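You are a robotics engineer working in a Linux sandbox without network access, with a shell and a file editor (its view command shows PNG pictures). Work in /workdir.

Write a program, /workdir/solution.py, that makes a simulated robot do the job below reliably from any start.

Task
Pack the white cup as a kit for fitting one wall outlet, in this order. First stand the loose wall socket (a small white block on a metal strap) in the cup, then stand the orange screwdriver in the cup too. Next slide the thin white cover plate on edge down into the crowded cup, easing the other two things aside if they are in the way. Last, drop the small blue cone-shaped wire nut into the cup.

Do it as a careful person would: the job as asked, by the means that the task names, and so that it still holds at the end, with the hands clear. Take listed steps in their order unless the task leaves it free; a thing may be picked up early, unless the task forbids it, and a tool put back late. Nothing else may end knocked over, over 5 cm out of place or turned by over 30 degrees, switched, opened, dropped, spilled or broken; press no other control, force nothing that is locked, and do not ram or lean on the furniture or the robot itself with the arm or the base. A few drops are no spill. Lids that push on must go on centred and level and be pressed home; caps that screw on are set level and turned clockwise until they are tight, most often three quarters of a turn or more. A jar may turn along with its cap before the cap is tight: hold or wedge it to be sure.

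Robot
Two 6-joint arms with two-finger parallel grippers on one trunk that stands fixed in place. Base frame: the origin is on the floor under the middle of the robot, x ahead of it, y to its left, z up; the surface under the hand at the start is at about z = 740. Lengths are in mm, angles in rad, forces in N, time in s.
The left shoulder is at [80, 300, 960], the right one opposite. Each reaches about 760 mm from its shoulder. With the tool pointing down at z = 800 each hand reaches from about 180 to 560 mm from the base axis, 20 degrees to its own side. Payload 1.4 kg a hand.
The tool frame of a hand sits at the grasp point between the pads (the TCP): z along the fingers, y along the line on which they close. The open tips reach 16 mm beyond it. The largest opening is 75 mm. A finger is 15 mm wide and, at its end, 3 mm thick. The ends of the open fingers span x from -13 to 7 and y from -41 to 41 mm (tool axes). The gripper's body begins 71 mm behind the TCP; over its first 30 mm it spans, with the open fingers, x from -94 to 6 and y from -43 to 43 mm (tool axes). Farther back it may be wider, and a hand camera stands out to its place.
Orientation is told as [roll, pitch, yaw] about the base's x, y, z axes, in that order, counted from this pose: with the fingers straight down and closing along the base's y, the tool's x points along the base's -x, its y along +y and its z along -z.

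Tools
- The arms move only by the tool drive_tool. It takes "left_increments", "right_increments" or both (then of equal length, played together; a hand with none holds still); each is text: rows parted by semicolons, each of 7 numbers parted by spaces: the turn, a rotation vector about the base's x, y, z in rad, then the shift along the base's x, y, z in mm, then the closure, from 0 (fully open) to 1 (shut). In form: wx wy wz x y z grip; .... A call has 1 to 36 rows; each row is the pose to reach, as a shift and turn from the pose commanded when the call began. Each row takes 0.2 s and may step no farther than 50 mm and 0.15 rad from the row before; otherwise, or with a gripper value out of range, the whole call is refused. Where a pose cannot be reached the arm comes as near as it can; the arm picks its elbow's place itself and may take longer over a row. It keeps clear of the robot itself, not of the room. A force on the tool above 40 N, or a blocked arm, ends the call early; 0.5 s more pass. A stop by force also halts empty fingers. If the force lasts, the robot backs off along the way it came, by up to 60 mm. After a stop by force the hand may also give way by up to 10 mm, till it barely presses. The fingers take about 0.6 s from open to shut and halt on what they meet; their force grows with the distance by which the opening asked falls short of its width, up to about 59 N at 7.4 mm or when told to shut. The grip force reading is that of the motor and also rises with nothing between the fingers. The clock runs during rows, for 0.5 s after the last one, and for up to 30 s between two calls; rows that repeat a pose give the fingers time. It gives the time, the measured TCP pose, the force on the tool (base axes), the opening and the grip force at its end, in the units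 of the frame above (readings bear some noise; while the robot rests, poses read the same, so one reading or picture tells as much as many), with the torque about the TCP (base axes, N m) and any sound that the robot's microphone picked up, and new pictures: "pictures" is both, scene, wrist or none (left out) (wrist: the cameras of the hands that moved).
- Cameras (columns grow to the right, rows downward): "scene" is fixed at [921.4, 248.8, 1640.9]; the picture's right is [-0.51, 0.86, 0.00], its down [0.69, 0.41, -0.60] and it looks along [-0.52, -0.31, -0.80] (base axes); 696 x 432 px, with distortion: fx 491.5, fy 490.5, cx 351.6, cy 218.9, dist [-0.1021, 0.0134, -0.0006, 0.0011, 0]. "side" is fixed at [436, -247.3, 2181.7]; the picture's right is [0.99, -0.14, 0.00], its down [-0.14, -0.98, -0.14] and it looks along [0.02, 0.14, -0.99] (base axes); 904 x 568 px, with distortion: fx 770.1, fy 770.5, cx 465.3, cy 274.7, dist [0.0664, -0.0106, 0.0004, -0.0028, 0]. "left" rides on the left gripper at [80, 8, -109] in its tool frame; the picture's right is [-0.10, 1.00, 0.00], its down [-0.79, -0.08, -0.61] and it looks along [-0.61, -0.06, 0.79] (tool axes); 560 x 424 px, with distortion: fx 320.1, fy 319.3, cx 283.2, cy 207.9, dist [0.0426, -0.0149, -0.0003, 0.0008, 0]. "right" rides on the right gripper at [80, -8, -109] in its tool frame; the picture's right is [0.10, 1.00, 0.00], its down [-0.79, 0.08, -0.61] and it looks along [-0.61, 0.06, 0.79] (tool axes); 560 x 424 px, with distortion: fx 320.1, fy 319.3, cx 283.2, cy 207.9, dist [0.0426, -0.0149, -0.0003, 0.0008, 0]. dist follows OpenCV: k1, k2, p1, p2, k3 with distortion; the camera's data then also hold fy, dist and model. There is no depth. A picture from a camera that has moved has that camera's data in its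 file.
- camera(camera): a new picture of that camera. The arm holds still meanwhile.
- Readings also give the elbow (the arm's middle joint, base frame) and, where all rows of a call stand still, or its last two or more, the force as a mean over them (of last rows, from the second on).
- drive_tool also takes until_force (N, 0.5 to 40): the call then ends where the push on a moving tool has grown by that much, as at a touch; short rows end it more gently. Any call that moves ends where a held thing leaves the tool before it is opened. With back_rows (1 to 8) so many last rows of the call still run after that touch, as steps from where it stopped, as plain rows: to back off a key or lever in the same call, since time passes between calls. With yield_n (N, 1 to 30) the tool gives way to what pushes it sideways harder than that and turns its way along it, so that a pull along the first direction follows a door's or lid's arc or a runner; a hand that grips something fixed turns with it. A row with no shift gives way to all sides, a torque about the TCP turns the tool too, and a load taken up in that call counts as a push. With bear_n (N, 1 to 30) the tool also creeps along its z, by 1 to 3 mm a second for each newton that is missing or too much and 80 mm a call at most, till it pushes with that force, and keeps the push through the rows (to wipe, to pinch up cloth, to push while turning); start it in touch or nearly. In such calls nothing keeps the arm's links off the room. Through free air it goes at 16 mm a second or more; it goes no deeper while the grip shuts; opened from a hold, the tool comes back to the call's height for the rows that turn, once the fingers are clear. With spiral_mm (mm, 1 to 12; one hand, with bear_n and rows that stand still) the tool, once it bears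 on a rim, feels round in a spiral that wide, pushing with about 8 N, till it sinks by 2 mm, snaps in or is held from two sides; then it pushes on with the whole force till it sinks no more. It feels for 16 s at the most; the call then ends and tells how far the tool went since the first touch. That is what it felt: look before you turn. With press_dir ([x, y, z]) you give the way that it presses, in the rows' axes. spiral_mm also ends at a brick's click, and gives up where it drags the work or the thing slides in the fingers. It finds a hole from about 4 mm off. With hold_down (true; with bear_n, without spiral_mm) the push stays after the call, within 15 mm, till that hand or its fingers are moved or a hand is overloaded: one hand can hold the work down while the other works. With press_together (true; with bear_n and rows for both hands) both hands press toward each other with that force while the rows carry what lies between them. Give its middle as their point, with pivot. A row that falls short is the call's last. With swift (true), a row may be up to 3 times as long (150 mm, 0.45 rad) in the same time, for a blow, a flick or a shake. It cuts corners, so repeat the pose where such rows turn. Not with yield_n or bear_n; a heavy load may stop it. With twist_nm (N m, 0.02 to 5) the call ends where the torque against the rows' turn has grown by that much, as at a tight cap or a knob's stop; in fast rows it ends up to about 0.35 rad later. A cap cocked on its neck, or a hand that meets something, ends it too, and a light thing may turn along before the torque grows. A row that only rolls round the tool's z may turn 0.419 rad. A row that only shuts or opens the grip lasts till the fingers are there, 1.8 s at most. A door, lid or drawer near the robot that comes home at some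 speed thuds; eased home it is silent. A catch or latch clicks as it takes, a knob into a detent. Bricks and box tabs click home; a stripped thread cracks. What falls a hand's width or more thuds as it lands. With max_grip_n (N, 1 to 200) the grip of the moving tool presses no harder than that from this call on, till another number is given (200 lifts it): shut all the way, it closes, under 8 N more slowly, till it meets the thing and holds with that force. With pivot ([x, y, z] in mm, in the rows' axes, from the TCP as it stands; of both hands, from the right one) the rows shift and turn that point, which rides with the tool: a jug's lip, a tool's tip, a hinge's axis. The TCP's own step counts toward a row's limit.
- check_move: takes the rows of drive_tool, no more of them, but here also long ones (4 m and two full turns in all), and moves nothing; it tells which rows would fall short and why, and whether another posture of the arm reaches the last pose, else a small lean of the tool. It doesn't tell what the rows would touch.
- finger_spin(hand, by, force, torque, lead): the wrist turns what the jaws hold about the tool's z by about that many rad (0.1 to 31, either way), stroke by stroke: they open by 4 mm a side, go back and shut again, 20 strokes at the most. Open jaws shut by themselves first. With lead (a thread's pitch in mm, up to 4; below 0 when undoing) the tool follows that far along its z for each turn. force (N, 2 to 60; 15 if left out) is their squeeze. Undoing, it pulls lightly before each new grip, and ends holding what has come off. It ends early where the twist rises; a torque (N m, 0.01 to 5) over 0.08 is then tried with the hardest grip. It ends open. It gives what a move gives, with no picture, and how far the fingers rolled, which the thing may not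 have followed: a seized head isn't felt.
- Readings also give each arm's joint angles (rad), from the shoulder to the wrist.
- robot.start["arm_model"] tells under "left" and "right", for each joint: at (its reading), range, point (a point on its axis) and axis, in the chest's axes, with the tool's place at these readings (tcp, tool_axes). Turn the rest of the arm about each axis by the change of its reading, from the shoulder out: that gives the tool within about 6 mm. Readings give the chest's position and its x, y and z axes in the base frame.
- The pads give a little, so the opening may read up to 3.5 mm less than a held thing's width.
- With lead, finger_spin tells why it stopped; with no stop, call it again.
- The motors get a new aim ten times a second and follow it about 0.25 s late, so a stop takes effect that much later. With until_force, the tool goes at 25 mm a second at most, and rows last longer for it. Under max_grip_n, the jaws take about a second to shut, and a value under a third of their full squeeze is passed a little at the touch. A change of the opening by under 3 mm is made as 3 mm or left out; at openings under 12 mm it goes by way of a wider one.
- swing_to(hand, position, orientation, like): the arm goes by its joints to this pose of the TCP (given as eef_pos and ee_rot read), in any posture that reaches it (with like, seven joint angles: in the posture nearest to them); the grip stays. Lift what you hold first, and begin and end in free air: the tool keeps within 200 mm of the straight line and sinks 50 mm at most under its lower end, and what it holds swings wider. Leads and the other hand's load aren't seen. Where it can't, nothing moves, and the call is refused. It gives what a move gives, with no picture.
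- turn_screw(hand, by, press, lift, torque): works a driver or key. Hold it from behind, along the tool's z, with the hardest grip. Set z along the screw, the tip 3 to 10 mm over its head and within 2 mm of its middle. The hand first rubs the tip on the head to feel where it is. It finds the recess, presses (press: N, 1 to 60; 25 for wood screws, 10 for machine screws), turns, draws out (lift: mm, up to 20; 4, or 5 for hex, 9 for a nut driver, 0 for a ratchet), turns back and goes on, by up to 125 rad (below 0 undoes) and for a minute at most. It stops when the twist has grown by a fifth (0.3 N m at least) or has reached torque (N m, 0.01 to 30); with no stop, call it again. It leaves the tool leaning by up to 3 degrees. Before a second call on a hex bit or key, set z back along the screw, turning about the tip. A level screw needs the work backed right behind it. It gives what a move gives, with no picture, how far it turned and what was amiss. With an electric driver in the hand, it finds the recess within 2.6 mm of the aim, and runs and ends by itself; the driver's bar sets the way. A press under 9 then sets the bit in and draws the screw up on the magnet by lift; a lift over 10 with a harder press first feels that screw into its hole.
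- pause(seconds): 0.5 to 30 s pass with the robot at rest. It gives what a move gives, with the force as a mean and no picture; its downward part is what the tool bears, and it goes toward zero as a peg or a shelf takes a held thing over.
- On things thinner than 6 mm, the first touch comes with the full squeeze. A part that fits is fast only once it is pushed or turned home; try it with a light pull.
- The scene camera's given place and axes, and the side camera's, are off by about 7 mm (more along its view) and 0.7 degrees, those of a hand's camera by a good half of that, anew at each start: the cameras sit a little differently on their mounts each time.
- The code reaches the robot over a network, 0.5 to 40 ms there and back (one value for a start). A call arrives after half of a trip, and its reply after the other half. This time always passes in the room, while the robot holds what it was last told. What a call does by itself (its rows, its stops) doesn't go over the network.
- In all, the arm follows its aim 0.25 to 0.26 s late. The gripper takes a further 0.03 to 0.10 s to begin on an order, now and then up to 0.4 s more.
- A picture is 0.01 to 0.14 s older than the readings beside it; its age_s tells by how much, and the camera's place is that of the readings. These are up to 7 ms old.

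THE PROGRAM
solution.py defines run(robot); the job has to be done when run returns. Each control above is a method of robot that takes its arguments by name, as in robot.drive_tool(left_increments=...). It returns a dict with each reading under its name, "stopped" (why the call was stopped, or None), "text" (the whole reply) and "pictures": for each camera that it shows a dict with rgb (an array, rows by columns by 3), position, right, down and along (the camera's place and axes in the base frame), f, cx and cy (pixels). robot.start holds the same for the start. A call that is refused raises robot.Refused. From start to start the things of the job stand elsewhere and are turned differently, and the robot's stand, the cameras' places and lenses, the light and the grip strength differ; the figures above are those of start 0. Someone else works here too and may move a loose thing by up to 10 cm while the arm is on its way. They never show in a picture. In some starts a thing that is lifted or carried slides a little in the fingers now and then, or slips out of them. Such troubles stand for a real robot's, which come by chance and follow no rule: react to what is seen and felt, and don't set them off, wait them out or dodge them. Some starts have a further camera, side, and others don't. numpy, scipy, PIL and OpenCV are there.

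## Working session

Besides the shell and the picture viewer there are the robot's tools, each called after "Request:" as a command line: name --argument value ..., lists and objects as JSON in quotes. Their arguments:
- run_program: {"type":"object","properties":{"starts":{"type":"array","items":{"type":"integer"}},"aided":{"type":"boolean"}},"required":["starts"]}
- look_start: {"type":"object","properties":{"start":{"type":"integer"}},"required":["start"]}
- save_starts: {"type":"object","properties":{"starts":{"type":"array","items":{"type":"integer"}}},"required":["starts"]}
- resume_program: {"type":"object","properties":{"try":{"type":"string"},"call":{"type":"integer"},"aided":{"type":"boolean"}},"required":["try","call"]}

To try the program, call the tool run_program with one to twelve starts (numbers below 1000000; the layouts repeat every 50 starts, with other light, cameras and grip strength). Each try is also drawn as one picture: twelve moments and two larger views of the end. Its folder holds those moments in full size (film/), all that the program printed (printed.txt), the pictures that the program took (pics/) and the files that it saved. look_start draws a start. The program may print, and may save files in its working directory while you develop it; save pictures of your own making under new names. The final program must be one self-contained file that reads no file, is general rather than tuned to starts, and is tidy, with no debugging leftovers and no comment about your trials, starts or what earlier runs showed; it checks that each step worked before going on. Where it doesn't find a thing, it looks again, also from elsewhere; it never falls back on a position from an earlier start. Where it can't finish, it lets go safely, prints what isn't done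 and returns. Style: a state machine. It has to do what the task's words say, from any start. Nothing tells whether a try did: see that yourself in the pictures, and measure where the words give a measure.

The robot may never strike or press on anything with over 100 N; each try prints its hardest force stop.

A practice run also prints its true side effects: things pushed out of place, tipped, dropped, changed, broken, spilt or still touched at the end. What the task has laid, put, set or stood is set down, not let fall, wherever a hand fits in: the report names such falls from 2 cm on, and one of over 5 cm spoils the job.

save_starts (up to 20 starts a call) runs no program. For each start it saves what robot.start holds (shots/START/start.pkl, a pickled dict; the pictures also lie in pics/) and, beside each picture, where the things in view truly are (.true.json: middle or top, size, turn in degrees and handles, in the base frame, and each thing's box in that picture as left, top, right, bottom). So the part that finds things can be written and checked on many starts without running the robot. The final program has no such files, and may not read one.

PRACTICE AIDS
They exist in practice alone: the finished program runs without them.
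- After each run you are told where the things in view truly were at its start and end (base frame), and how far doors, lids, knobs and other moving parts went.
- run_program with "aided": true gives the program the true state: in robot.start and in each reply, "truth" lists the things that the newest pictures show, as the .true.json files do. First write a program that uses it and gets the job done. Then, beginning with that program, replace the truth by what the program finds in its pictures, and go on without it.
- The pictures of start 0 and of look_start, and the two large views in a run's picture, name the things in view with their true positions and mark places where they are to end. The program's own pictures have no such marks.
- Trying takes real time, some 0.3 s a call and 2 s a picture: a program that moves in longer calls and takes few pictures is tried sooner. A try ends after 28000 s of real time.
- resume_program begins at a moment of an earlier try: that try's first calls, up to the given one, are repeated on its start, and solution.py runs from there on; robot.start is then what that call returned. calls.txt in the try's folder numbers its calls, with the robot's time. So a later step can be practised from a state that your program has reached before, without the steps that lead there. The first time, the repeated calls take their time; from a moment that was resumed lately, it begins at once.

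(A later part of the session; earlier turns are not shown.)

```bash
cd /workdir; cat dev/src/05_hand.py dev/src/06_plan.py
```

```text
# --------------------------------------------------------------------------------------- hands

FULL_OPENING = 75.0
FRICTION = np.array([0.22, 0.66, 0.33, 0.33, 0.2, 0.23]) * DEG      # how far a joint trails its aim
MAX_SAG = np.array([0.4, 0.8, 0.8, 2.2, 0.6, 0.8]) * DEG


class Dropped(Trouble):
    """What a hand held is no longer in it."""


class Load:
    """A thing in a hand, with its pose in the tool's axes and its width between the fingers."""

    def __init__(self, name, pose, width=0.0):
        self.name, self.pose, self.width = name, pose, width

    def corners(self):
        length, width, top = SHAPES[self.name].half
        if self.name == 'screwdriver':
            slices = [(-102, 14, 14), (-50, 17, 17), (5, 13, 13), (55, 3, 3), (102, 3, 3)]
        else:
            slices = [(x * length, width, top / 2) for x in (-1, 0, 1)]
        return self.pose @ [[x, a * y, b * z] for x, y, z in slices for a in (-1, 1) for b in (-1, 1)]


class Hand:
    """One arm. Its methods take and give true poses, by way of the errors found so far."""

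    def __init__(self, robot, side, bench):
        self.robot, self.side, self.bench = robot, side, bench
        self.take_readings(robot.start)
        self.aim = self.read            # the pose last commanded, as the readings would give it
        self.way = np.zeros(6)          # which way each joint last turned
        self.sag = np.zeros(6)          # how far each joint gives under the load
        self.closure = 0.0
        self.load = None
        self.picture = robot.start['pictures'][side]
        self.given_mount = self.read.inverse() @ camera_pose(self.picture)
        self.mount, self.mount_errors = self.given_mount, []
        self.refine_mount(self.picture)

    def take_readings(self, reply):
        roll, pitch, yaw = reply[self.side + '_ee_rot']
        self.read = Pose(reply[self.side + '_eef_pos'],
                         about_z(yaw) @ about_y(pitch) @ about_x(roll) @ FINGERS_DOWN)
        self.opening = reply[self.side + '_opening']

    @property
    def pose(self):
        return self.bench.true_pose(self.side, self.read)

    @property
    def joints(self):
        return inverse(self.side, self.read)[0]

    def margin(self, pose):
        return self.bench.joints_for(self.side, pose)[1]

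    # --- seeing

    def refine_mount(self, picture):
        """Find how the camera truly sits from where it sees the open fingers."""
        view, fingers = View(picture, self.mount), finger_outline(self.opening)
        guess = Pose()
        if len(self.mount_errors) < 3:
            guess = slide(view, lambda eye: fingers, [guess], 11, 10)
        seen = fit(view, lambda eye: fingers, guess, (6, 6, 6, 0.2, 0.2, 0.2))
        if seen.score > 0.65:
            self.mount_errors.append(self.given_mount.twist_to(seen.pose.inverse() @ self.mount))
            self.mount = self.given_mount.twisted(np.median(self.mount_errors, axis=0))

    def shade(self, camera, tool, load=True):
        """Leave out of a picture what the gripper and its load hide."""
        for hull in gripper_hulls(self.opening):
            camera.blind(tool @ hull)
        if load and self.load:
            camera.blind(tool @ self.load.corners())
        return camera

    def shoot(self):
        self.picture = self.robot.camera(camera=self.side)['pictures'][self.side]
        self.read = camera_pose(self.picture) @ self.given_mount.inverse()
        if self.opening > 50 and not self.load and len(self.mount_errors) < 7:
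            self.refine_mount(self.picture)

    def view(self):
        """The last picture, placed in the room."""
        return self.shade(View(self.picture, self.pose @ self.mount), self.pose)

    def own_view(self):
        """The last picture, placed in the tool's axes."""
        return self.shade(View(self.picture, self.mount), Pose(), load=False)

    # --- moving

    def drive(self, aims, **options):
        """Command these aims, in as many rows as they need."""
        rows = [self.aim]
        for aim in aims:
            rows += line(rows[-1], aim, 45.0, 0.14)
        for first in range(1, len(rows), 36):
            twists = [self.aim.twist_to(row) for row in rows[first:first + 36]]
            text = '; '.join(' '.join('%.4f' % v for v in (*t[3:], *t[:3], self.closure))
                             for t in twists)
            reply = self.robot.drive_tool(**{self.side + '_increments': text}, **options)
            self.take_readings(reply)
            self.aim = self.read if reply['stopped'] else self.aim.twisted(twists[-1])
            if self.load and self.opening < self.load.width / 2:
                name, self.load = self.load.name, None
                raise Dropped(f'the {name} slipped out of the {self.side} hand')
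            if reply['stopped']:
                raise Trouble(f'the {self.side} arm was stopped: {reply["stopped"]}')

    def follow(self, poses):
        """Pass through poses, a row each, aiming past each by the joints' friction."""
        at, aims = self.joints, []
        for pose in poses:
            goal = self.bench.joints_for(self.side, pose)[0]
            turning = np.abs(goal - at) > 0.06 * DEG
            self.way = np.where(turning, np.sign(goal - at), self.way)
            at = np.where(turning, goal, at)
            aims.append(forward(self.side, goal + self.sag + self.way * FRICTION)[0])
        self.drive(aims)

    def move(self, *poses, step=15.0):
        """Go through poses in straight lines."""
        path = [self.pose]
        for pose in poses:
            path += line(path[-1], pose, step, step / 200)
        self.follow(path[1:])

    def settle(self, pose, tolerance=1.0, step=15.0):
        """Go to a pose in free air, and lead the aim until the soft joints have come to it."""
        self.move(pose, step=step)
        for _ in range(4):
            miss = self.pose.twist_to(pose)
            if max(norm(miss[:3]), 80 * norm(miss[3:])) <= tolerance:
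                return
            error = self.bench.joints_for(self.side, pose)[0] - self.joints
            self.sag += error * np.where(error * self.way > 0, 0.9, 0.4)
            self.sag = np.clip(self.sag, -MAX_SAG, MAX_SAG)
            self.follow([pose])

    def relax(self):
        """Stop pressing on whatever the hand has met."""
        self.way = np.zeros(6)
        self.drive([forward(self.side, self.joints + self.sag)[0]])

    def grip(self, force):
        self.closure = 1.0
        self.drive([self.aim] * 6, max_grip_n=force)

    def open(self, opening=FULL_OPENING):
        self.load, self.closure = None, 1 - opening / FULL_OPENING
        self.drive([self.aim] * 4)
        self.sag = np.zeros(6)


# ------------------------------------------------------------------------------------ planning

MIN_MARGIN = 0.04       # least distance of a joint from its limit
LOW_CLUTTER = 34.0      # how high unseen things on the table are taken to stand


GRIPPER_BODY = np.vstack([lattice((-94, -69, -44, -19, 6), (-43, -15, 15, 43), (-71, -101)),
                          lattice((-76, -44, -12), (-30, 30), (-130, -165)),
                          lattice((-140, -108), (-30, 0, 30), (-135, -195)),
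                          lattice((67, 93), (-21, 21), (-105, -135)),
                          lattice((10, 38), (0,), (-118,))])
FINGER = np.array([[7, 0, 16], [-4, 0, 16], [7, 3, 14], [-4, 3, 14], [7.5, 4, 0], [-13, 3, 2],
                   [8, 6, -14], [-28, 5, -15], [8, 14, -35], [-46, 8, -35], [8, 23, -56],
                   [-30, 23, -56], [-60, 23, -56], [-85, 23, -56]])


def finger_points(opening):
    return np.vstack([FINGER * [1, s, 1] + [0, s * opening / 2, 0] for s in (1, -1)])


class Block:
    """An upright obstacle whose footprint is a rectangle with a border."""

    def __init__(self, pose, length, width, border, top):
        self.pose, self.half, self.border, self.top = pose, np.array([length, width]), border, top

    def gap(self, points):
        local = np.abs((points - self.pose.p) @ self.pose.R[:, :2]) - self.half
        level = np.linalg.norm(np.maximum(local, 0), axis=-1) + np.minimum(local.max(-1), 0)
        return np.maximum(level - self.border, points[..., 2] - self.top).min()


CHEST = Block(Pose([0, 0, 0]), 125, 420, 0, 935)


def thing_block(name, pose):
    length, width, top = SHAPES[name].half
    if length == width:
        return Block(pose, 0, 0, length, TABLE + top)
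    return Block(pose, length, width, 0, TABLE + top)


def gap(blocks, points):
    return min(block.gap(points) for block in blocks)


def hand_gap(blocks, pose, opening, load=None):
    """How far a gripper and its load are from the obstacles and, near enough, from the table."""
    points = np.vstack([GRIPPER_BODY, finger_points(opening)] + ([load.corners()] if load else []))
    points = pose @ points
    return min(gap(blocks, points), points[:, 2].min() - TABLE - LOW_CLUTTER)


def joint_path(side, stops):
    """Poses along even sweeps of the joints from each stop to the next."""
    joints = [inverse(side, stop)[0] for stop in stops]
    path = []
    for a, b in zip(joints, joints[1:]):
        count = max(2, math.ceil(max(np.abs(b - a) / [0.05, 0.06, 0.08, 0.11, 0.11, 0.12])))
        path += [forward(side, a + (b - a) * k / count)[0] for k in (*range(1, count + 1), count)]
    return path


def perch(side, point):
    """A high, half-folded pose that faces a point."""
    yaw = outward(side, point)
    return Pose(shoulder(side) + heading(yaw) * 400 + UP * 135, tool_axes(yaw, 40 * DEG))


def route(hand, goal, blocks):
    """The plainest path to a goal that keeps clear of the obstacles, or else the clearest."""
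    start, side = hand.pose, hand.side

    def clearance(pose):
        return hand_gap(blocks, pose, hand.opening, hand.load)

    def raised(pose):
        back = -heading(outward(side, pose.p))
        return [[]] + [[pose + shift] for shift in (UP * 60, UP * 40 + back * 70, UP * 130,
                                                    UP * 130 + back * 90)
                       if hand.margin(pose + shift) > 0]

    ways = [first + last for first in raised(start) for last in raised(goal)]
    ways.sort(key=len)
    ways += [way[:1] + [perch(side, start.p), perch(side, goal.p)] + way[1:] for way in ways]
    wanted = min(25.0, clearance(start) - 3, clearance(goal) - 3)
    best = None
    for way in ways:
        path = joint_path(side, [start] + way + [goal])
        least = min(clearance(pose) for pose in path)
        if least >= wanted:
            return path
        if best is None or least > best[0]:
            best = least, path
    return best[1]


def viewpoints(hand, points, blocks, distance, steep=(35, 90), near=None):
    """Tool poses from which a hand's camera sees these points, the best first."""
    camera = hand.shade(Camera(hand.picture, hand.mount), Pose())
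    target, side = points.mean(0), hand.side
    near_joints = inverse(side, near or hand.pose)[0]
    ranked = []
    for swing, slope, pitch, yaw, scale in itertools.product(
            (-50, -25, 0, 25, 50), (20, 30, 40, 50, 60, 72, 85), (-45, -30, -15, 0, 15, 30, 45, 60),
            (-28, 0, 28), (1.0, 1.35)):
        if not steep[0] <= slope <= steep[1]:
            continue
        azimuth = outward(side, target) + swing * DEG
        eye = target + distance * scale * (UP * math.sin(slope * DEG)
                                           - heading(azimuth) * math.cos(slope * DEG))
        axes = tool_axes(azimuth + yaw * DEG, pitch * DEG)
        pose = Pose(eye - axes @ hand.mount.p, axes)
        local = pose.inverse() @ points
        share = camera.shows(local).mean()
        if share > 0.5:
            joints, margin = inverse(side, pose)
            if margin > 0.06:
                off_middle = norm(camera.project(local.mean(0)) - camera.middle + [0, 70]) / 300
                ranked.append((3 * share - scale - 0.3 * off_middle
                               - 0.25 * norm(joints - near_joints), pose))
    for _, pose in sorted(ranked, key=lambda item: -item[0]):
        if hand.margin(pose) > MIN_MARGIN and hand_gap(blocks, pose, hand.opening, hand.load) > 25:
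            yield pose


def resting_pose(side):
    """Folded up over the table's edge, where the arm hides nothing from the fixed cameras."""
    yaw = 15 * DEG * SIDES[side]
    return Pose(shoulder(side) + heading(yaw) * 250 + UP * 85, tool_axes(yaw, 25 * DEG))


HALF_TURN = Pose(R=about_z(math.pi))


class Grip:
    """How a thing is taken from the table."""

    def __init__(self, name, places, slants, tips, opening, width, force, either_way=False):
        self.name, self.opening, self.width, self.force = name, opening, width, force
        self.grasps = []    # the tool's poses in the thing's axes, the best first
        for along, slant in itertools.product(places, np.array(slants) * DEG):
            depth = 16 * math.sin(slant) + max(13 * math.cos(slant), -7 * math.cos(slant))
            place = [along, 0, TABLE + tips + depth - SHAPES[name].height]
            axes = about_y(slant - math.pi / 2) @ np.diag([1.0, -1.0, -1.0])
            self.grasps.append(Pose(place, axes))
            if either_way:
                self.grasps.append(Pose(place, HALF_TURN.R @ axes))


# Places are along the thing's x, slants between it and the fingers; tips is the fingertips' height.
PACKING_GRIPS = {
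    'socket': Grip('socket', [-48.5], [74, 70, 78, 66], tips=6, opening=45, width=17.5, force=30),
    'screwdriver': Grip('screwdriver', [-60], [82], tips=2.5, opening=56, width=32, force=45),
    'plate': Grip('plate', [-50], [74, 70, 78, 66], tips=0, opening=75, width=69.5, force=30),
    'nut': Grip('nut', [4], [125, 115, 105, 95], tips=4, opening=45, width=14, force=20),
}
SHIFTING_GRIPS = {
    'socket': Grip('socket', [0], [90, 100, 80, 110, 70, 120, 130],
                   tips=3, opening=60, width=33, force=35),
    'screwdriver': Grip('screwdriver', [-7], [90, 100, 80, 110, 120],
                        tips=2.5, opening=48, width=25, force=45, either_way=True),
    'plate': Grip('plate', [0, 42, -42], [90, 100, 80, 110, 120],
                  tips=0, opening=75, width=69.5, force=30),
}


def ways_round(name, pose):
    """The poses in which a resting thing looks the same."""
    if name == 'nut':
        return [Pose(pose.p, about_z(yaw * DEG)) for yaw in range(0, 360, 15)]
    return [pose] if name == 'screwdriver' else [pose, pose @ HALF_TURN]


def ease(side, tool, opening, blocks):
    """How easily a hand gets down to a grasp: 1 with room to spare, 0 at the limit."""
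    reach = inverse(side, tool)[1] / 0.14
    if reach <= 0:
        return reach
    room = gap(blocks, tool @ np.vstack([GRIPPER_BODY, finger_points(opening)])) / 22
    return min(1.0, reach, room, inverse(side, tool + UP * 50)[1] / 0.14)


class Pick:
    """A hand, a grip, and the tool's pose in the axes of the thing turned one way round."""

    def __init__(self, side, grip, thing, grasp, worth):
        self.side, self.grip, self.thing, self.grasp, self.worth = side, grip, thing, grasp, worth


def picks(sides, grip, pose, blocks):
    """The ways to pick a thing up, the best first."""
    found = []
    for side, thing, (rank, grasp) in itertools.product(sides, ways_round(grip.name, pose),
                                                        enumerate(grip.grasps)):
        tool = thing @ grasp
        worth = ease(side, tool, grip.opening, blocks)
        if worth > 0:
            worth -= 0.15 * rank / len(grip.grasps) + 0.02 * abs(inverse(side, tool)[0][5])
            found.append(Pick(side, grip, thing, grasp, worth))
    return sorted(found, key=lambda pick: -pick.worth)


def footprint(name, pose):
    length, width, _ = SHAPES[name].half
    return pose @ lattice(np.linspace(-length, length, 7), (-width, 0, width), (0,)) * [1, 1, 0]


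def plan_shift(name, pose, blocks, near_edge):
    """A pick, and a free spot to put the thing down on from which it can be taken for packing."""
    holds = picks(SIDES, SHIFTING_GRIPS[name], pose, blocks)
    final, best = PACKING_GRIPS[name], (0.0, None, None)
    grasp = final.grasps[0]
    places = lattice(near_edge + np.arange(45, 180, 25), np.arange(-20, 460, 30), (pose.p[2],))
    for place in sorted(places, key=lambda place: norm(place - pose.p)):
        for yaw in np.arange(75, 286, 15) * DEG:
            spot = Pose(place, about_z(outward('left', place) + yaw))
            worth = min(ease('left', spot @ grasp, final.opening, blocks),
                        gap(blocks, footprint(name, spot)) / 35) - norm(place - pose.p) / 2000
            for hold, end in itertools.product(holds[:10] if worth > best[0] else (),
                                               ways_round(name, spot)):
                both = min(worth, hold.worth,
                           ease(hold.side, end @ hold.grasp, hold.grip.opening, blocks))
                if both > best[0]:
                    best = both, hold, end
    return best


def meeting(load, grasp):
    """A pose between the arms where the left hand can take a load over from the right hand."""
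    def reach(thing):
        return min(inverse('right', thing @ load.pose.inverse())[1],
                   *(inverse('left', thing @ grasp @ Pose([0, 0, -back]))[1] for back in (0, 70)))

    return max((Pose([x, 0, 1010], about_z(yaw * DEG) @ about_y(tip * DEG) @ about_x(math.pi / 2))
                for x in (340, 370, 400) for tip in range(0, 181, 15) for yaw in (-15, 0, 15)),
               key=reach)
```

```bash
cd /workdir; cat dev/src/07_job.py; cat dev/x_common.py dev/x3.py dev/mk.py dev/build.py dev/show.py
```

```text
# ----------------------------------------------------------------------------------------- job

ORDER = ('socket', 'screwdriver', 'plate', 'nut')
MAX_SETBACKS = 14
LIFT = UP * 70

# Places in the cup: x away from the left shoulder, y to the left, z over the cup's floor.
STANDING = np.array([[0.0, 0, -1], [0, -1, 0], [-1, 0, 0]])
FOOT = {'socket': [52, 0, 7.2], 'screwdriver': [102, 0, 0], 'plate': [57, 0, 0]}
HOVER = {'socket': (2, 0, 124), 'screwdriver': (-8, 10, 124), 'plate': (-7, 0, 124)}


class Job:
    """The state machine. Each state is a method that returns the next state."""

    def __init__(self, robot):
        self.robot, self.bench = robot, Bench()
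        self.hands = {side: Hand(robot, side, self.bench) for side in SIDES}
        self.left, self.right = self.hands['left'], self.hands['right']
        self.todo = list(ORDER)
        self.setbacks = 0
        self.hints = {}             # where the fixed cameras last showed each thing, best first
        self.near_edge = BENCH[1, 0]    # the table reaches at least this far toward the robot
        self.facing = 0.0           # the heading of the cup's x
        self.pick = self.spot = None

    def run(self):
        state = self.begin
        while state:
            try:
                state = state()
            except (Trouble, self.robot.Refused) as trouble:
                print('Setback:', trouble)
                self.setbacks += 1
                state = self.recover if self.setbacks <= MAX_SETBACKS else None

    @property
    def name(self):
        return self.todo[0]

    # --- getting about

    def blocks(self, but=None):
        """The obstacles, leaving one thing out."""
        blocks = [CHEST] + [thing_block(name, self.bench.pose(name))
                            for name in self.bench.known if name != but]
        for name, pose in self.bench.clutter.items():
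            blocks += [Block(pose, *part[:3], TABLE + part[3]) for part in CLUTTER[name].bulk]
        if 'screwdriver' not in self.todo:
            blocks.append(Block(Pose(self.cup_frame() @ [26, 8, 0]), 0, 0, 24, FLOOR + 206))
        return blocks

    def travel(self, hand, goal, blocks=()):
        hand.follow(route(hand, goal, self.blocks() + list(blocks)))

    def rest(self, hand, blocks=()):
        if norm(hand.pose.p - resting_pose(hand.side).p) > 25:
            self.travel(hand, resting_pose(hand.side), blocks)

    def alone(self, hand):
        """Clear the other arm out of a hand's way."""
        self.rest(self.right if hand is self.left else self.left)
        return hand

    # --- finding things

    def survey(self):
        """Look at the whole bench with the fixed cameras."""
        held = [hand.load.name for hand in self.hands.values() if hand.load]
        sightings = {name: [] for name in ['cup'] + self.todo if name not in held}
        for hand in self.hands.values():
            self.rest(hand)
        for camera in sorted(set(self.robot.start['pictures']) - set(SIDES)):
            picture = self.robot.camera(camera=camera)['pictures'][camera]
            view = View(picture, camera_pose(picture))
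            for name, found in sightings.items():
                for seen in find(view, name):
                    place = view.on_level(view.project(seen.pose.p), SHAPES[name].height)
                    found.append((seen.score, Pose(place, seen.pose.R)))
            for name in set(CLUTTER) - set(self.bench.clutter):
                self.note_clutter(view, name)
        for name, found in sightings.items():
            self.hints[name] = []
            for score, pose in sorted(found, key=lambda item: -item[0]):
                if score > SHAPES[name].proof - 0.08 and all(norm(pose.p - other.p) > 60
                                                             for other in self.hints[name]):
                    self.hints[name].append(pose)
            if self.hints[name] and (name not in self.bench.known
                                     or norm(self.hints[name][0].p - self.bench.pose(name).p) > 45):
                self.bench.put(name, self.hints[name][0])

    def note_clutter(self, view, name):
        seen = find_clutter(view, name)
        if seen:
            self.bench.clutter[name] = seen.pose

    def sight(self, hand, view, name, radius):
        """Find a thing in a hand's picture, within a radius of where it is thought to be."""
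        expected = self.bench.pose(name)
        window = np.array([expected.p[:2] - radius, expected.p[:2] + radius])
        for seen in find(view, name, window, expected)[:2]:
            from_tool = hand.pose.inverse() @ seen.pose
            if seen.score > SHAPES[name].proof and self.bench.observe(name, seen, hand.side, hand.read):
                if name != 'cup':
                    self.near_edge = min(self.near_edge,
                                         footprint(name, self.bench.pose(name))[:, 0].min())
                return hand.pose @ from_tool
        return None

    def look(self, hand, name, radius=140):
        """Take a picture and find a thing in it, and also whatever else it shows well."""
        hand.shoot()
        if not self.sight(hand, hand.view(), name, radius):
            return False
        view = hand.view()
        for other in sorted(self.bench.known - {name}):
            if view.shows(self.extent(other)).mean() > 0.85:
                self.sight(hand, view, other, 40)
        for other in CLUTTER:
            self.note_clutter(view, other)
        return True

    def extent(self, name, border=0):
        """Points that a picture should show of a thing."""
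        length, width, _ = SHAPES[name].half + border
        points = lattice((-length, 0, length), (-width, 0, width), (0,))
        if name == 'cup':
            points = np.vstack([CUP_RIM[40::4, :3], lattice((-30, 30), (-30, 30), (-60,))])
        return self.bench.pose(name) @ points

    def visit(self, hand, name, near=None):
        """Look for a thing where it is thought to be, from up to two places."""
        steep = (28, 60) if name == 'cup' else (40, 90)
        tried = []
        for pose in viewpoints(hand, self.extent(name, 35), self.blocks(), 225, steep, near):
            if all(norm(pose.p - other.p) > 70 for other in tried):
                self.travel(hand, pose)
                if self.look(hand, name):
                    return True
                tried.append(pose)
            if len(tried) == 2:
                break
        return False

    def looker(self, name):
        far_right = self.bench.pose(name).p[1] < (0 if name == 'screwdriver' else -130)
        return self.alone(self.right if far_right and name != 'cup' else self.left)

    def seek(self, name, near=None):
        """Get a close sighting: where the thing was, where the fixed cameras hint, or anywhere."""
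        if name in self.bench.known and self.visit(self.looker(name), name, near):
            return
        self.survey()
        for hint in self.hints[name][:3]:
            self.bench.put(name, hint)
            if self.visit(self.looker(name), name, near):
                return
        self.bench.known.discard(name)
        raise Trouble(f'the {name} was not found')

    def check_load(self, hand):
        """Find how a load lies in the hand."""
        load = hand.load
        if load.name == 'nut':
            return
        hand.shoot()
        view = hand.own_view()

        def outline(eye):
            rows = SHAPES[load.name].outline(eye).copy()
            rows[rows[:, 7] == LIGHT, 6] *= 0.3
            return rows

        guess = slide(view, outline, [load.pose.turned_about(np.zeros(3), about_y(angle * DEG))
                                      for angle in (0, -5, 5)], 5, 5)
        seen = fit(view, outline, guess, (4, 2, 4, 2, 6, 2))
        self.trace('load', hand, seen)
        if seen.score > 0.42:
            load.pose = seen.pose

    def trace(self, *args):
        pass

    # --- states: fetching

    def begin(self):
        self.survey()
        for name in self.bench.known - {'cup'}:
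            self.near_edge = min(self.near_edge,
                                 footprint(name, self.bench.pose(name))[:, 0].min() + 20)
        self.seek('cup')
        return self.locate

    def locate(self):
        self.seek(self.name)
        return self.choose

    def choose(self):
        """Take the thing for packing if the left hand can; else hand it over or shift it first."""
        name = self.name
        pose, blocks = self.bench.pose(name), self.blocks(but=name)
        options = [(pick.worth + 0.4, pick, None)
                   for pick in picks(['left'], PACKING_GRIPS[name], pose, blocks)[:1]]
        if name == 'screwdriver':
            options += [(pick.worth + 0.3, pick, None)
                        for pick in picks(['right'], SHIFTING_GRIPS[name], pose, blocks)[:1]]
        if name in SHIFTING_GRIPS and not any(worth > 0.95 for worth, _, _ in options):
            options.append(plan_shift(name, pose, blocks, self.near_edge))
        worth, self.pick, self.spot = max(options, key=lambda option: option[0],
                                          default=(0, None, None))
        self.trace('choose', worth)
        if not self.pick:
            raise Trouble(f'no hand can get at the {name}')
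        return self.approach

    def thing(self):
        """The thing's pose as last seen, turned the way round that the pick has it."""
        return min(ways_round(self.name, self.bench.pose(self.name)),
                   key=lambda pose: norm(self.pick.thing.twist_to(pose)[3:]))

    def approach(self):
        """Bring the open fingers over the thing, making sure that it is still there."""
        hand, name = self.alone(self.hands[self.pick.side]), self.name
        hand.closure = 1 - self.pick.grip.opening / FULL_OPENING
        self.travel(hand, self.thing() @ self.pick.grasp + LIFT)
        if not self.look(hand, name):
            raise Trouble(f'the {name} is not where it was')
        moved = self.pick.thing.twist_to(self.thing())
        if norm(moved[:3]) > 12 or norm(moved[3:]) > 8 * DEG:
            return self.choose
        return self.grasp

    def line_up(self, hand, height):
        """Hover over the grasp, and give the thing's pose as the hand's camera sees it from there."""
        hand.settle(self.thing() @ self.pick.grasp + UP * height, 2.0, step=10)
        hand.shoot()
        seen = self.sight(hand, hand.view(), self.name, 20)
        thing = self.thing()
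        if not seen or self.name == 'nut':
            return thing
        twists = [thing.twist_to(pose) for pose in ways_round(self.name, seen)]
        return thing.twisted(min(twists, key=lambda twist: norm(twist[3:])) * [1, 1, 0.6, 0.4, 0.4, 1])

    def grasp(self):
        hand, name, grip = self.hands[self.pick.side], self.name, self.pick.grip
        if name == 'plate':
            for _ in range(4):
                thing = self.line_up(hand, 14)
                tool = thing @ self.pick.grasp
                hand.settle(tool + UP * 11, 0.8)
                hand.move(tool - UP * 3.5, step=3)
                self.trace('at grasp', hand, tool)
                if hand.pose.p[2] - tool.p[2] < 3:
                    break
            hand.relax()
        else:
            thing = self.line_up(hand, 32)
            tool = thing @ self.pick.grasp
            hand.settle(tool + UP * 10, 1.2, step=8)
            hand.move(tool, step=4)
        self.trace('at grasp', hand, tool)
        hand.grip(grip.force)
        self.trace('gripped', hand)
        if not -4.5 < hand.opening - grip.width < 4.5:
            hand.open(grip.opening)
            hand.move(tool + LIFT)
            raise Trouble(f'the fingers did not close on the {name} as they should')
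        held = hand.pose.inverse() @ thing
        held.p[1] = 0
        hand.load = Load(name, held, hand.opening)
        self.bench.known.discard(name)
        hand.move(tool + UP * 25, tool + LIFT)
        self.check_load(hand)
        if self.spot:
            return self.shift
        return self.carry if hand is self.left else self.hand_over

    def shift(self):
        """Put the thing down again, where the left hand can take it for packing."""
        hand, name = self.hands[self.pick.side], self.name
        self.travel(hand, self.spot @ hand.load.pose.inverse() + LIFT)
        self.check_load(hand)
        tool = self.spot @ hand.load.pose.inverse()
        hand.settle(tool + UP * 14, 2.0)
        hand.move(tool - UP * 3, step=4)
        hand.relax()
        self.trace('shifted', hand, tool)
        hand.open(self.pick.grip.opening)
        self.bench.put(name, self.spot, 6.0)
        hand.move(tool + UP * 20, tool + LIFT)
        return self.choose

    def hand_over(self):
        """Pass the screwdriver from the right hand to the left, which takes it from behind."""
        left, right, grip = self.left, self.right, PACKING_GRIPS['screwdriver']
        grasp = Pose(R=about_x(math.pi)) @ Pose(grip.grasps[0].p * [1, 0, 0], grip.grasps[0].R)
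        back = Pose([0, 0, -70])
        thing = meeting(right.load, grasp)
        self.travel(right, thing @ right.load.pose.inverse())
        self.check_load(right)
        thing = right.pose @ right.load.pose
        other = [Block(Pose(thing.p - [0, 100, 0]), 110, 100, 15, 1200)]
        left.closure = 0.0
        self.travel(left, thing @ grasp @ back, other)
        left.shoot()
        view = left.view()
        seen = fit(view, driver_outline, slide(view, driver_outline, [thing], 16, 16),
                   (8, 8, 8, 3, 3, 3))
        self.trace('meet', left, seen, thing)
        if seen.score > 0.4:
            thing = seen.pose
        left.settle(thing @ grasp @ Pose([0, 0, -25]), 2.0)
        left.settle(thing @ grasp, 1.5, step=8)
        left.grip(grip.force)
        self.trace('gripped', left)
        if not -4.5 < left.opening - grip.width < 4.5:
            left.open()
            left.move(left.pose @ back)
            raise Trouble('the left hand missed the screwdriver')
        left.load = Load('screwdriver', grip.grasps[0].inverse() @ Pose(grip.grasps[0].p * [0, 0, 1]),
                         left.opening)
        right.open(60)
        right.move(right.pose @ back)
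        self.rest(right, [Block(Pose(thing.p + [0, 100, 0]), 110, 100, 15, 1200)])
        self.check_load(left)
        return self.carry

    # --- states: packing

    def cup_frame(self):
        return Pose([*self.bench.pose('cup').p[:2], FLOOR], about_z(self.facing))

    def standing(self, foot, lean=(0, 0)):
        """The left tool's pose that stands its load on a place in the cup, leaning by degrees."""
        load = self.left.load
        if load.name == 'nut':
            axes = tool_axes(self.facing, 62 * DEG)
            return Pose(self.cup_frame() @ foot - axes @ load.pose.p, axes)
        axes = turn(np.array([-lean[1], lean[0], 0]) * DEG) @ STANDING
        return (self.cup_frame() @ Pose(foot, axes) @ Pose(FOOT[load.name]).inverse()
                @ load.pose.inverse())

    def carry(self):
        """Find the cup anew, and bring the load over it."""
        hand, name = self.left, self.name
        place = HOVER.get(name, (-30, 0, 145))
        if name == ORDER[0]:
            self.facing = outward('left', self.bench.pose('cup').p)
        self.seek('cup', near=self.standing(place))
        if name == ORDER[0]:
            self.facing = outward('left', self.bench.pose('cup').p)
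        self.travel(hand, self.standing(place))
        self.check_load(hand)
        hand.settle(self.standing(place), 1.5)
        self.trace('hover', hand)
        return {'socket': self.stand_socket, 'screwdriver': self.stand_screwdriver,
                'plate': self.slide_plate, 'nut': self.drop_nut}[name]

    def height(self):
        """How far the foot of the left hand's load is over the cup's floor."""
        load = self.left.load
        return (self.left.pose @ load.pose @ FOOT[load.name])[2] - FLOOR

    def let_go(self, opening, *way_out):
        """Open the left hand, and leave by shifts given as (back along the fingers, up)."""
        hand = self.left
        self.trace('down', hand)
        hand.relax()
        hand.open(opening)
        pose = hand.pose
        hand.move(*(pose @ Pose([0, 0, -back]) + UP * up for back, up in way_out), step=10)
        return self.inspect

    def stand_socket(self):
        """Stand the socket with its back against the far wall."""
        hand = self.left
        hand.move(self.standing((4, 0, 80), (1, 0)), step=12)
        hand.settle(self.standing((7, 0, 18), (2, 0)), 1.5, step=10)
        hand.move(self.standing((12, 0, 8), (3, 0)), self.standing((12, 0, -3), (3, 0)), step=4)
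        return self.let_go(30, (10, 22), (60, 50))

    def stand_screwdriver(self):
        """Stand the screwdriver's tip beside the socket, and lean its handle on the far wall."""
        hand = self.left
        hand.settle(self.standing((-8, 14, 22)), 1.5, step=12)
        hand.move(self.standing((-4, 27, 14), (0, -2)), self.standing((7, 31, 10), (4, -5)),
                  self.standing((7, 31, -3), (5.5, -5.5)), step=4)
        return self.let_go(FULL_OPENING, (40, 0), (80, 10))

    def slide_plate(self):
        """Slide the plate down across the middle, easing aside what is in its way."""
        hand = self.left
        hand.settle(self.standing((-7, 0, 112)), 1.0)
        for a, h in ((-6, 70), (-4, 35), (-3, 15), (-2, 4)):
            hand.move(self.standing((a, 0, h)), step=7)
            self.trace('h%d' % h, hand)
        return self.let_go(FULL_OPENING, (20, 4), (70, 25))

    def drop_nut(self):
        self.left.settle(self.standing((-27, 0, 113)), 1.5, step=8)
        return self.let_go(34, (15, 15), (70, 30))

    def inspect(self):
        """Look into the cup."""
        hand = self.left
        self.todo.pop(0)
        hand.closure = 0.0
        self.travel(hand, next(viewpoints(hand, self.extent('cup'), self.blocks(), 200, (50, 90))))
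        self.look(hand, 'cup', 40)
        self.trace('inspect', hand)
        return self.locate if self.todo else self.finish

    def recover(self):
        """Get the hands clear, and take the step up again from what they hold."""
        for hand in self.hands.values():
            if not hand.load:
                hand.open()
            if hand.pose.p[2] < TABLE + 70:
                hand.move(hand.pose + LIFT)
        if self.left.load or self.right.load:
            return self.shift if self.spot else self.carry if self.left.load else self.hand_over
        return self.locate

    def finish(self):
        for hand in self.hands.values():
            self.rest(hand)
        return None


def run(robot):
    Job(robot).run()


# ===== practice only =====
import pickle, os
np.set_printoptions(precision=1, suppress=True, linewidth=200)
TN={'wash cup':'cup','brush cup':'cup','unfitted wall receptacle':'socket','cross screwdriver':'screwdriver','outlet cover plate':'plate','wire nut':'nut'}
import io
class PK(pickle.Pickler):
    def persistent_id(s,o): return o.__name__ if isinstance(o,type) and globals().get(o.__name__) is o else None
class UP_(pickle.Unpickler):
    def persistent_load(s,n): return globals()[n]
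def dumps(o): f=io.BytesIO();PK(f).dump(o);return f.getvalue()
def loads(b): return UP_(io.BytesIO(b)).load()
class Spy:
    def __init__(s,robot):
        s.rb=robot;s.start=robot.start;s.Refused=robot.Refused;s.log=[('start',{},robot.start)];s.T={};s.raw={};s.note(robot.start);s.last=robot.start
    def note(s,r):
        for t in r.get('truth') or []:
            if t['name'] not in TN: continue
            c=t.get('centre',t.get('top'));n=TN[t['name']]
            if n=='nut' and 753.5<c[2]<757 and c[0]>590 and c[1]>240 and t.get('tilt',0)<2: continue
            s.raw[n]=t;s.T[n]=Pose([c[0],c[1],RIM if n=='cup' else c[2]],about_z((t['yaw']+(90 if n in('plate','socket') else 0))*DEG))
    def __getattr__(s,k):
        def f(**kw):
            r=getattr(s.rb,k)(**kw);s.log.append((k,kw,r));s.note(r)
            if 'clock' in r: s.last=r
            if r.get('stopped'): print('   STOP',len(s.log)-1,r['stopped'])
            return r
        return f
    def tell(s,tag,*names):
        s.camera(camera='side' if 'side' in s.start['pictures'] else 'scene')
        if not s.raw: return
        for n in names:
            t=s.raw[n];c=np.array(t.get('centre',t.get('top')))
            print('   T',tag,n,c if n=='cup' else c-np.r_[s.T['cup'].p[:2],0],'yaw',t['yaw'],'tilt',t.get('tilt'),t.get('foot_top_z'))
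    snaps={}
    def snap(s,job,k):
        H={n:{a:b for a,b in h.__dict__.items() if a not in('robot','picture')} for n,h in job.hands.items()}
        J={a:b for a,b in job.__dict__.items() if a not in('robot','hands','left','right') and not callable(b)}
        o=job.bench.__dict__.pop('observe',None)
        s.snaps[len(s.log)-1+s.base,k]=dumps((k,J,H,s.T,s.raw,{n:{a:(b.shape if a=='rgb' else b) for a,b in h.picture.items()} for n,h in job.hands.items()},list(s.start['pictures'])))
        if o: job.bench.observe=o
    base=0
    def save(s): pickle.dump(s.log,open('log.pkl','wb'));pickle.dump(s.snaps,open('snaps.pkl','wb'))

SNAP=None
def restore(cls,spy):
    import base64
    spy.base,data=SNAP;k,J,H,spy.T,spy.raw,P,cams=loads(base64.b64decode(data))
    job=cls.__new__(cls);job.__dict__.update(J);job.robot=spy;job.hands={};spy.start=dict(spy.start,pictures=dict.fromkeys(cams))
    for n,d in H.items():
        h=job.hands[n]=Hand.__new__(Hand);h.__dict__.update(d);h.robot=spy;h.picture=dict(P[n],rgb=np.zeros(P[n]['rgb'],np.uint8))
    job.left,job.right=job.hands['left'],job.hands['right'];job.first=k
    return job

class TJob(Job):
    def run(s):
        spy=s.robot
        for k in [k for k in dir(Job) if k in 'begin locate choose approach grasp shift hand_over carry stand_socket stand_screwdriver slide_plate drop_nut inspect recover finish survey'.split()]:
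            def w(f=getattr(s,k),k=k):
                print('%3d %5.0fs %s %s'%(len(spy.log)-1+spy.base,spy.last.get('clock',0),k,s.todo[0] if s.todo else ''));spy.snap(s,k);return f()
            setattr(s,k,w)
        o=s.bench.observe
        def obs(name,seen,side,read):
            pre=seen.pose.p-s.bench.pose(name).p;ok=o(name,seen,side,read)
            print('      #%d see %s %.2f/%.2f'%(len(spy.log)-1,name,seen.score,seen.share),'' if ok else 'REJECTED','pre',pre,'err',(s.bench.pose(name).p-spy.T[name].p)[:2] if name in spy.T else '');return ok
        s.bench.observe=obs
        if hasattr(s,'first'): s.begin=getattr(s,s.__dict__.pop('first'))
        Job.run(s)
    def sight(s,hand,view,name,radius):
        ok=Job.sight(s,hand,view,name,radius)
        if not ok:
            e=s.bench.pose(name);print('      #%d MISS'%(len(s.robot.log)-1),name,radius,['%.2f'%x.score for x in find(view,name,np.array([e.p[:2]-radius,e.p[:2]+radius]),e)[:2]])
        return ok
    def incup(s,*names):
        spy=s.robot
        if not spy.raw: return ''
        spy.camera(camera='side' if 'side' in spy.start['pictures'] else 'scene');C=Pose([*spy.T['cup'].p[:2],FLOOR],about_z(s.facing));out='cup err %s'%(s.bench.pose('cup').p-spy.T['cup'].p)[:2]
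        for n in names:
            t=spy.raw[n];out+=' | %s %s tilt %s z %s'%(n[:3],C.inverse()@np.array(t['centre']),t.get('tilt'),t.get('foot_top_z'))
        return out
    def trace(s,tag,*a):
        spy=s.robot;n='      #%d '%(len(spy.log)-1)+tag
        if tag=='load':
            t=a[0].load.pose.twist_to(a[1].pose);print(n,'%.2f/%.2f'%(a[1].score,a[1].share),t[:3],np.degrees(t[3:]))
        elif tag=='meet':
            t=a[2].twist_to(a[1].pose);print(n,'%.2f/%.2f'%(a[1].score,a[1].share),t[:3],np.degrees(t[3:]))
        elif tag=='choose': print(n,'%.2f'%a[0],s.pick and (s.pick.side,s.pick.grasp.p.round(),round(math.degrees(math.acos(s.pick.grasp.R[0,2])))),s.spot and s.spot.p)
        elif tag in('at grasp','shifted'): print(n,'off',a[1].R.T@(a[0].pose.p-a[1].p),'z %.1f'%(a[0].pose.p-a[1].p)[2],spy.last[a[0].side+'_ft_force'])
        elif tag=='gripped': print(n,a[0].opening,spy.last[a[0].side+'_finger_force'])
        elif tag=='inspect': print(n,s.incup(*[m for m in ORDER if m not in s.todo]))
        else:
            h=a[0];L=h.load;C=s.cup_frame().inverse()@h.pose@L.pose
            print(n,'foot',C@FOOT.get(L.name,[0,0,0]),'mid',C.p,s.incup(L.name))
def run(robot):
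    spy=Spy(robot)
    try: (restore(TJob,spy) if SNAP else TJob(spy)).run()
    finally: spy.save()
"""mk.py [RUN CALL STATE] [extra files]: practice build, optionally resuming from a snapshot"""
import sys,pickle,base64;sys.path.insert(0,'/workdir/dev')
import build
a=sys.argv[1:];snap=''
if a and not a[0].endswith('.py'):
    S=pickle.load(open('/workdir/runs/%s/snaps.pkl'%a[0],'rb'));k=(int(a[1]),a[2]);a=a[3:]
    snap='\nSNAP=(%d,%r)\n'%(k[0],base64.b64encode(S[k]).decode())
build.build(''.join(open(f).read() for f in ['/workdir/dev/x_common.py','/workdir/dev/x3.py']+a)+snap)
build.build('','/workdir/dev/sol.py')
import glob,sys
def source(): return ''.join(open(f).read() for f in sorted(glob.glob('/workdir/dev/src/*.py')))
def build(extra='',out='/workdir/solution.py'): open(out,'w').write(source()+extra)
if __name__=='__main__':
    build(''.join(open(f).read() for f in sys.argv[1:]))
    build('','/workdir/dev/sol.py')
import sys,pickle;sys.path.insert(0,'/workdir/dev')
from mont import mont
import numpy as np,cv2
run=sys.argv[1];L=pickle.load(open(run+'/log.pkl','rb'))
if len(sys.argv)==2:
    for i,(k,kw,r) in enumerate(L):
        if k=='drive_tool':
            h='left' if 'left_increments' in kw else 'right';t=kw[h+'_increments'].split(';')
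            print(i,h[0],len(t),np.round(np.array(t[-1].split(),float)[3:],1),r[h+'_eef_pos'],r[h+'_ft_force'],r[h+'_opening'],r['stopped'] or '')
        else: print(i,k,kw)
else:
    idx=list(map(int,sys.argv[2].split(',')));sc=float(sys.argv[3]) if len(sys.argv)>3 else .7
    ims=[np.ascontiguousarray((255*(list(L[i][2]['pictures'].values())[0]['rgb'][:,:,::-1]/255)**.8).astype(np.uint8)) for i in idx]
    mont(ims,min(len(idx),int(sys.argv[4]) if len(sys.argv)>4 else 3),'/workdir/dev/m1.png',sc,idx)
```

```bash
cd /workdir; ls runs/013_start22; cat runs/013_start22/printed.txt | cut -c1-230 | tail -75
```

```text
calls.txt
film
film.png
log.pkl
pics
printed.txt
snaps.pkl
solution.py
 40    65s choose screwdriver
      #40 choose 1.29 ('right', array([-7.,  0.,  4.]), 90) None
 40    65s approach screwdriver
      #42 see screwdriver 0.75/0.87  pre [ 5.5  3.8 -7. ] err [ 8.1 -1.8]
 42    69s grasp screwdriver
      #44 see screwdriver 0.70/0.87  pre [ 0.2  1.6 -1.3] err [ 8.5 -0.7]
      #46 at grasp off [ 0.1  0.9 -1.9] z 1.9 [0.4, -1.5, 4.7]
      #47 gripped 26.2 43.3
      #49 load 0.67/0.21 [-3.4 -0.2  4.7] [ 0.  -7.4 -0. ]
 49    77s hand_over screwdriver
      #51 load 0.63/0.34 [-3.4 -0.4  4. ] [0.2 8.8 0.2]
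      #53 meet 0.47/0.77 [ -4.4  -9.7 -12.1] [-1.7 -0.4 -1.2]
      #59 gripped 32.6 45.1
      #63 load 0.62/0.45 [-1.1  1.7  8.1] [-0.3 -8.9  1.2]
 63   108s carry screwdriver
      #65 see cup 0.77/0.94  pre [-0.2  3.1  1.2] err [ 0.3 -1.9]
      #67 load 0.56/0.48 [-1.3 -1.6  7.6] [ 0.4 -4.2 -1.1]
      #72 hover foot [ -6.2  10.3 126.4] mid [ -6.8  10.2 228.4] cup err [ 0.3 -1.9] | scr [-11.5   9.3 222. ] tilt 102 z [862.0, 1069.0]
 73   124s stand_screwdriver screwdriver
      #78 down foot [ 7.1 31.5 -1.7] mid [16.6 21.7 99.4] cup err [  9.3 -11.9] | scr [22.7 18.2 94. ] tilt 109 z [735.0, 940.0]
 82   137s inspect screwdriver
      #84 see cup 0.58/0.98  pre [-10.3  10.2   1. ] err [ 0.4 -2.4]
      #84 see nut 0.87/1.00  pre [-4.2  0.4  0. ] err [-1.  -2.3]
      #84 inspect cup err [ 0.5 -2.4] | soc [19.4 -4.9 51. ] tilt 83 z [742.0, 848.0] | scr [23.1 17.3 93. ] tilt 109 z [735.0, 939.0]
 85   141s locate plate
      #87 see plate 0.88/1.00  pre [-27.6  -5.5  -0.4] err [ 6.2 -3. ]
      #87 see cup 0.68/0.97  pre [ 1.2  1.  -0.9] err [ 2.1 -2.1]
 87   145s choose plate
      #87 choose 1.37 ('left', array([-50.,   0.,  16.]), 74) None
 87   145s approach plate
      #89 see plate 0.92/0.73  pre [-60.2  68.2  -1.6] err [ 1.3 -3. ]
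      #89 see nut 0.84/1.00  pre [-1.4  0.4  0. ] err [-0.4 -1.7]
 89   151s choose plate
      #89 choose 1.38 ('left', array([-50.,   0.,  16.]), 74) None
 89   151s approach plate
      #92 see plate 0.92/0.84  pre [-2.3  1.7 -0.2] err [ 0.3 -2.3]
 92   162s grasp plate
      #94 see plate 0.91/0.75  pre [-1.   0.2  0.3] err [ 0.  -2.3]
      #100 at grasp off [-0.8  1.8 -0.3] z 0.0 [-2.8, -0.2, 4.1]
      #101 at grasp off [-1.8  2.  -1.3] z 0.7 [2.7, -2.3, -1.4]
      #102 gripped 69.2 26.3
      #104 load 0.81/0.65 [-1.   0.1 -0.8] [ 1.3 -1.   0.5]
104   174s carry plate
      #106 see cup 0.67/1.00  pre [-1.4  3.2  0. ] err [ 2.7 -1.8]
      #108 load 0.40/0.66 [-0.6 -0.1  0.2] [-2.   5.1 -0.7]
      #109 hover foot [ -6.9   0.3 122.9] mid [ -6.7   0.3 179.9] cup err [ 2.7 -1.8] | pla [ -6.8  -1.8 180. ] tilt 89 z [867.0, 981.0]
110   182s slide_plate plate
      #113 h70 foot [-5.5 -0.1 70.2] mid [ -5.7  -0.  127.2] cup err [ 2.7 -1.8] | pla [ -6.8  -1.8 127. ] tilt 89 z [814.0, 928.0]
      #115 h35 foot [-4.  -0.7 36.3] mid [-4.2 -0.8 93.3] cup err [-0.3 -1.8] | pla [-8.2 -1.3 93. ] tilt 89 z [780.0, 895.0]
      #117 h15 foot [ 1.4  0.6 21.7] mid [ 0.1  0.4 78.6] cup err [-6.3  0.2] | pla [-10.4  -1.1  79. ] tilt 91 z [766.0, 880.0]
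      #119 h4 foot [ 4.4  0.7 12.9] mid [ 2.5  0.5 69.9] cup err [-8.3  0.2] | pla [-9.5 -0.7 70. ] tilt 91 z [757.0, 872.0]
      #120 down foot [ 4.4  0.7 12.9] mid [ 2.5  0.5 69.9] cup err [-8.3  0.2] | pla [-9.5 -0.7 70. ] tilt 91 z [757.0, 872.0]
124   194s inspect plate
      #126 see cup 0.53/0.97  pre [ 9.4 -1.9  0.8] err [ 2.4 -2.2]
      #126 see nut 0.87/1.00  pre [-1.3  0.4  0. ] err [ 0.4 -1.9]
      #126 inspect cup err [ 2.4 -2.3] | soc [ 17.3 -10.1  51. ] tilt 81 z [741.0, 848.0] | scr [28.1 10.7 94. ] tilt 108 z [735.0, 941.0] | pla [-9.5 -0.7 71. ] tilt 91 z [757.0, 872.0]
127   200s locate nut
      #129 see nut 0.88/1.00  pre [-0.3  2.2  0. ] err [ 0.4 -1.4]
129   203s choose nut
      #129 choose 0.64 ('left', array([ 4.,  0., 10.]), 125) None
129   203s approach nut
      #131 see nut 0.84/1.00  pre [4.6 0.7 0. ] err [ 1.7 -1.3]
131   207s grasp nut
      #137 see nut 0.90/1.00  pre [1.1 2.6 0. ] err [ 1.9 -1.2]
      #143 at grasp off [  4.3 -10.6  -1. ] z -1.6 [-6.3, 0.2, 1.5]
      #144 gripped 13.1 16.2
145   223s carry nut
      #147 see cup 0.52/1.00  pre [-4.8 -3.7  0.1] err [5.5 1.1]
      #153 hover foot [-33.5   1.8 140.4] mid [-33.5   1.8 140.4] cup err [5.5 1.1] | nut [-28.7   6.4 142. ] tilt 27 z [870.0, 902.0]
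154   234s drop_nut nut
      #159 down foot [-28.7   1.1 110.8] mid [-28.7   1.1 110.8] cup err [5.5 1.1] | nut [-24.2   6.1 113. ] tilt 29 z [841.0, 873.0]
163   243s inspect nut
      #165 see cup 0.62/0.88  pre [-11.5   6.    0.8] err [ 0.9 -3.7]
      #165 inspect cup err [ 0.9 -3.7] | soc [18.2 -9.7 51. ] tilt 82 z [741.0, 849.0] | scr [28.1 10.7 94. ] tilt 107 z [735.0, 942.0] | pla [-6.5 -2.7 63. ] tilt 89 z [749.0, 865.0] | nut [-24.2   0.7  14. ] tilt 27 z [742.0, 77
166   249s finish 
```

View /workdir/runs/013_start22/film.png

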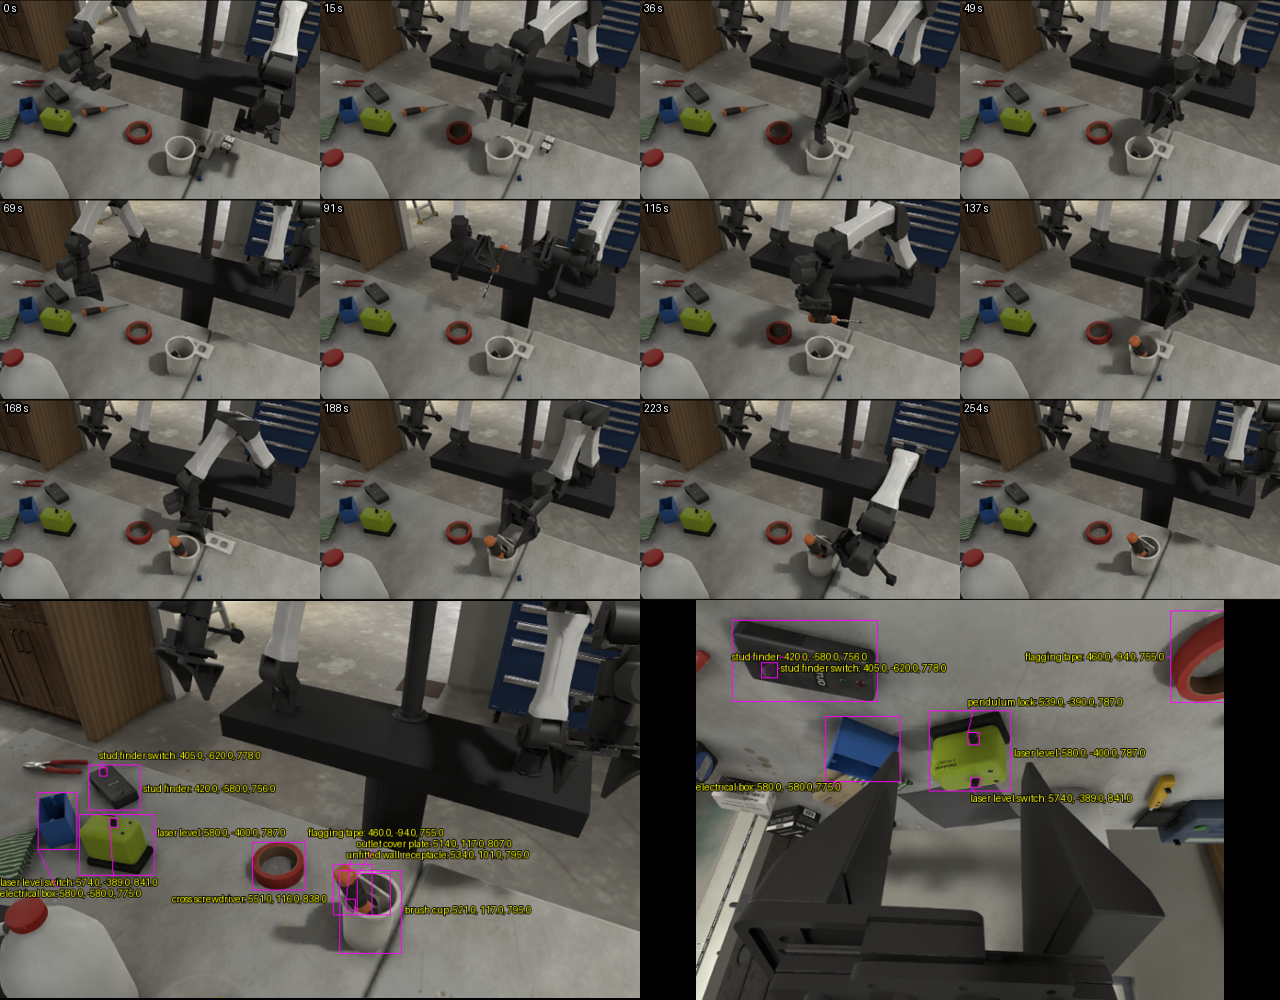

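```bash
cd /workdir; python3 dev/show.py runs/013_start22 49,51,53,63,67,84,108,126,165 0.8 3; cat dev/ov.py; cat dev/smoke.py; cat dev/mont.py
```

```text
import sys,pickle;sys.path.insert(0,'/workdir/dev')
from sol import *
from mont import mont
def overlay(pic,v,rows,pad=25,size=420,dots=True):
    px,n=v.edges(rows);a=v.agreement(rows,px,n,v.field(0));sh=v.shows(rows[:,:3])
    h,w=pic['rgb'].shape[:2]
    lo=np.clip(px.min(0)-pad,0,[w-20,h-20]).astype(int);hi=np.clip(px.max(0)+pad,lo+20,[w,h]).astype(int)
    im=(255*(pic['rgb'][lo[1]:hi[1],lo[0]:hi[0],::-1]/255)**.8).astype(np.uint8);k=size/max(im.shape[:2])
    im=cv2.resize(im,None,fx=k,fy=k,interpolation=cv2.INTER_CUBIC)
    for p,s,q in zip((px-lo+.5)*k-.5,a,sh):
        if dots: cv2.circle(im,(int(round(p[0])),int(round(p[1]))),1,(255,0,0) if not q else (0,220,0) if s>.4 else (0,200,255) if s>-.2 else (0,0,255),-1)
    return im
"""replay a logged run against solution.py as far as the calls agree in kind"""
import sys,pickle,runpy,os,tempfile
L=pickle.load(open('/workdir/runs/%s/log.pkl'%sys.argv[1],'rb'))
class R:
    start=L[0][2];i=0
    class Refused(Exception): pass
    def __getattr__(s,k):
        def f(**kw):
            R.i+=1
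            if R.i>=len(L) or L[R.i][0]!=k: print('replay ends at',R.i);sys.exit()
            return L[R.i][2]
        return f
os.chdir(tempfile.mkdtemp());runpy.run_path('/workdir/solution.py')['run'](R())
import sys,cv2,numpy as np
def mont(files,cols,out,scale=1.0,labels=None):
    ims=[cv2.imread(f) if isinstance(f,str) else f for f in files]
    h=max(i.shape[0] for i in ims);w=max(i.shape[1] for i in ims)
    rows=(len(ims)+cols-1)//cols
    M=np.zeros((rows*h,cols*w,3),np.uint8)
    for k,i in enumerate(ims):
        r,c=divmod(k,cols);M[r*h:r*h+i.shape[0],c*w:c*w+i.shape[1]]=i
        if labels is not None: cv2.putText(M,str(labels[k]),(c*w+5,r*h+22),0,0.7,(0,255,255),2)
    if scale!=1: M=cv2.resize(M,None,fx=scale,fy=scale,interpolation=cv2.INTER_AREA if scale<1 else cv2.INTER_CUBIC)
    cv2.imwrite(out,M)
if __name__=='__main__':
    fs=sys.argv[4:]
    mont(fs,int(sys.argv[1]),sys.argv[3],float(sys.argv[2]),[f.split('/')[-1][:-4] for f in fs])
```

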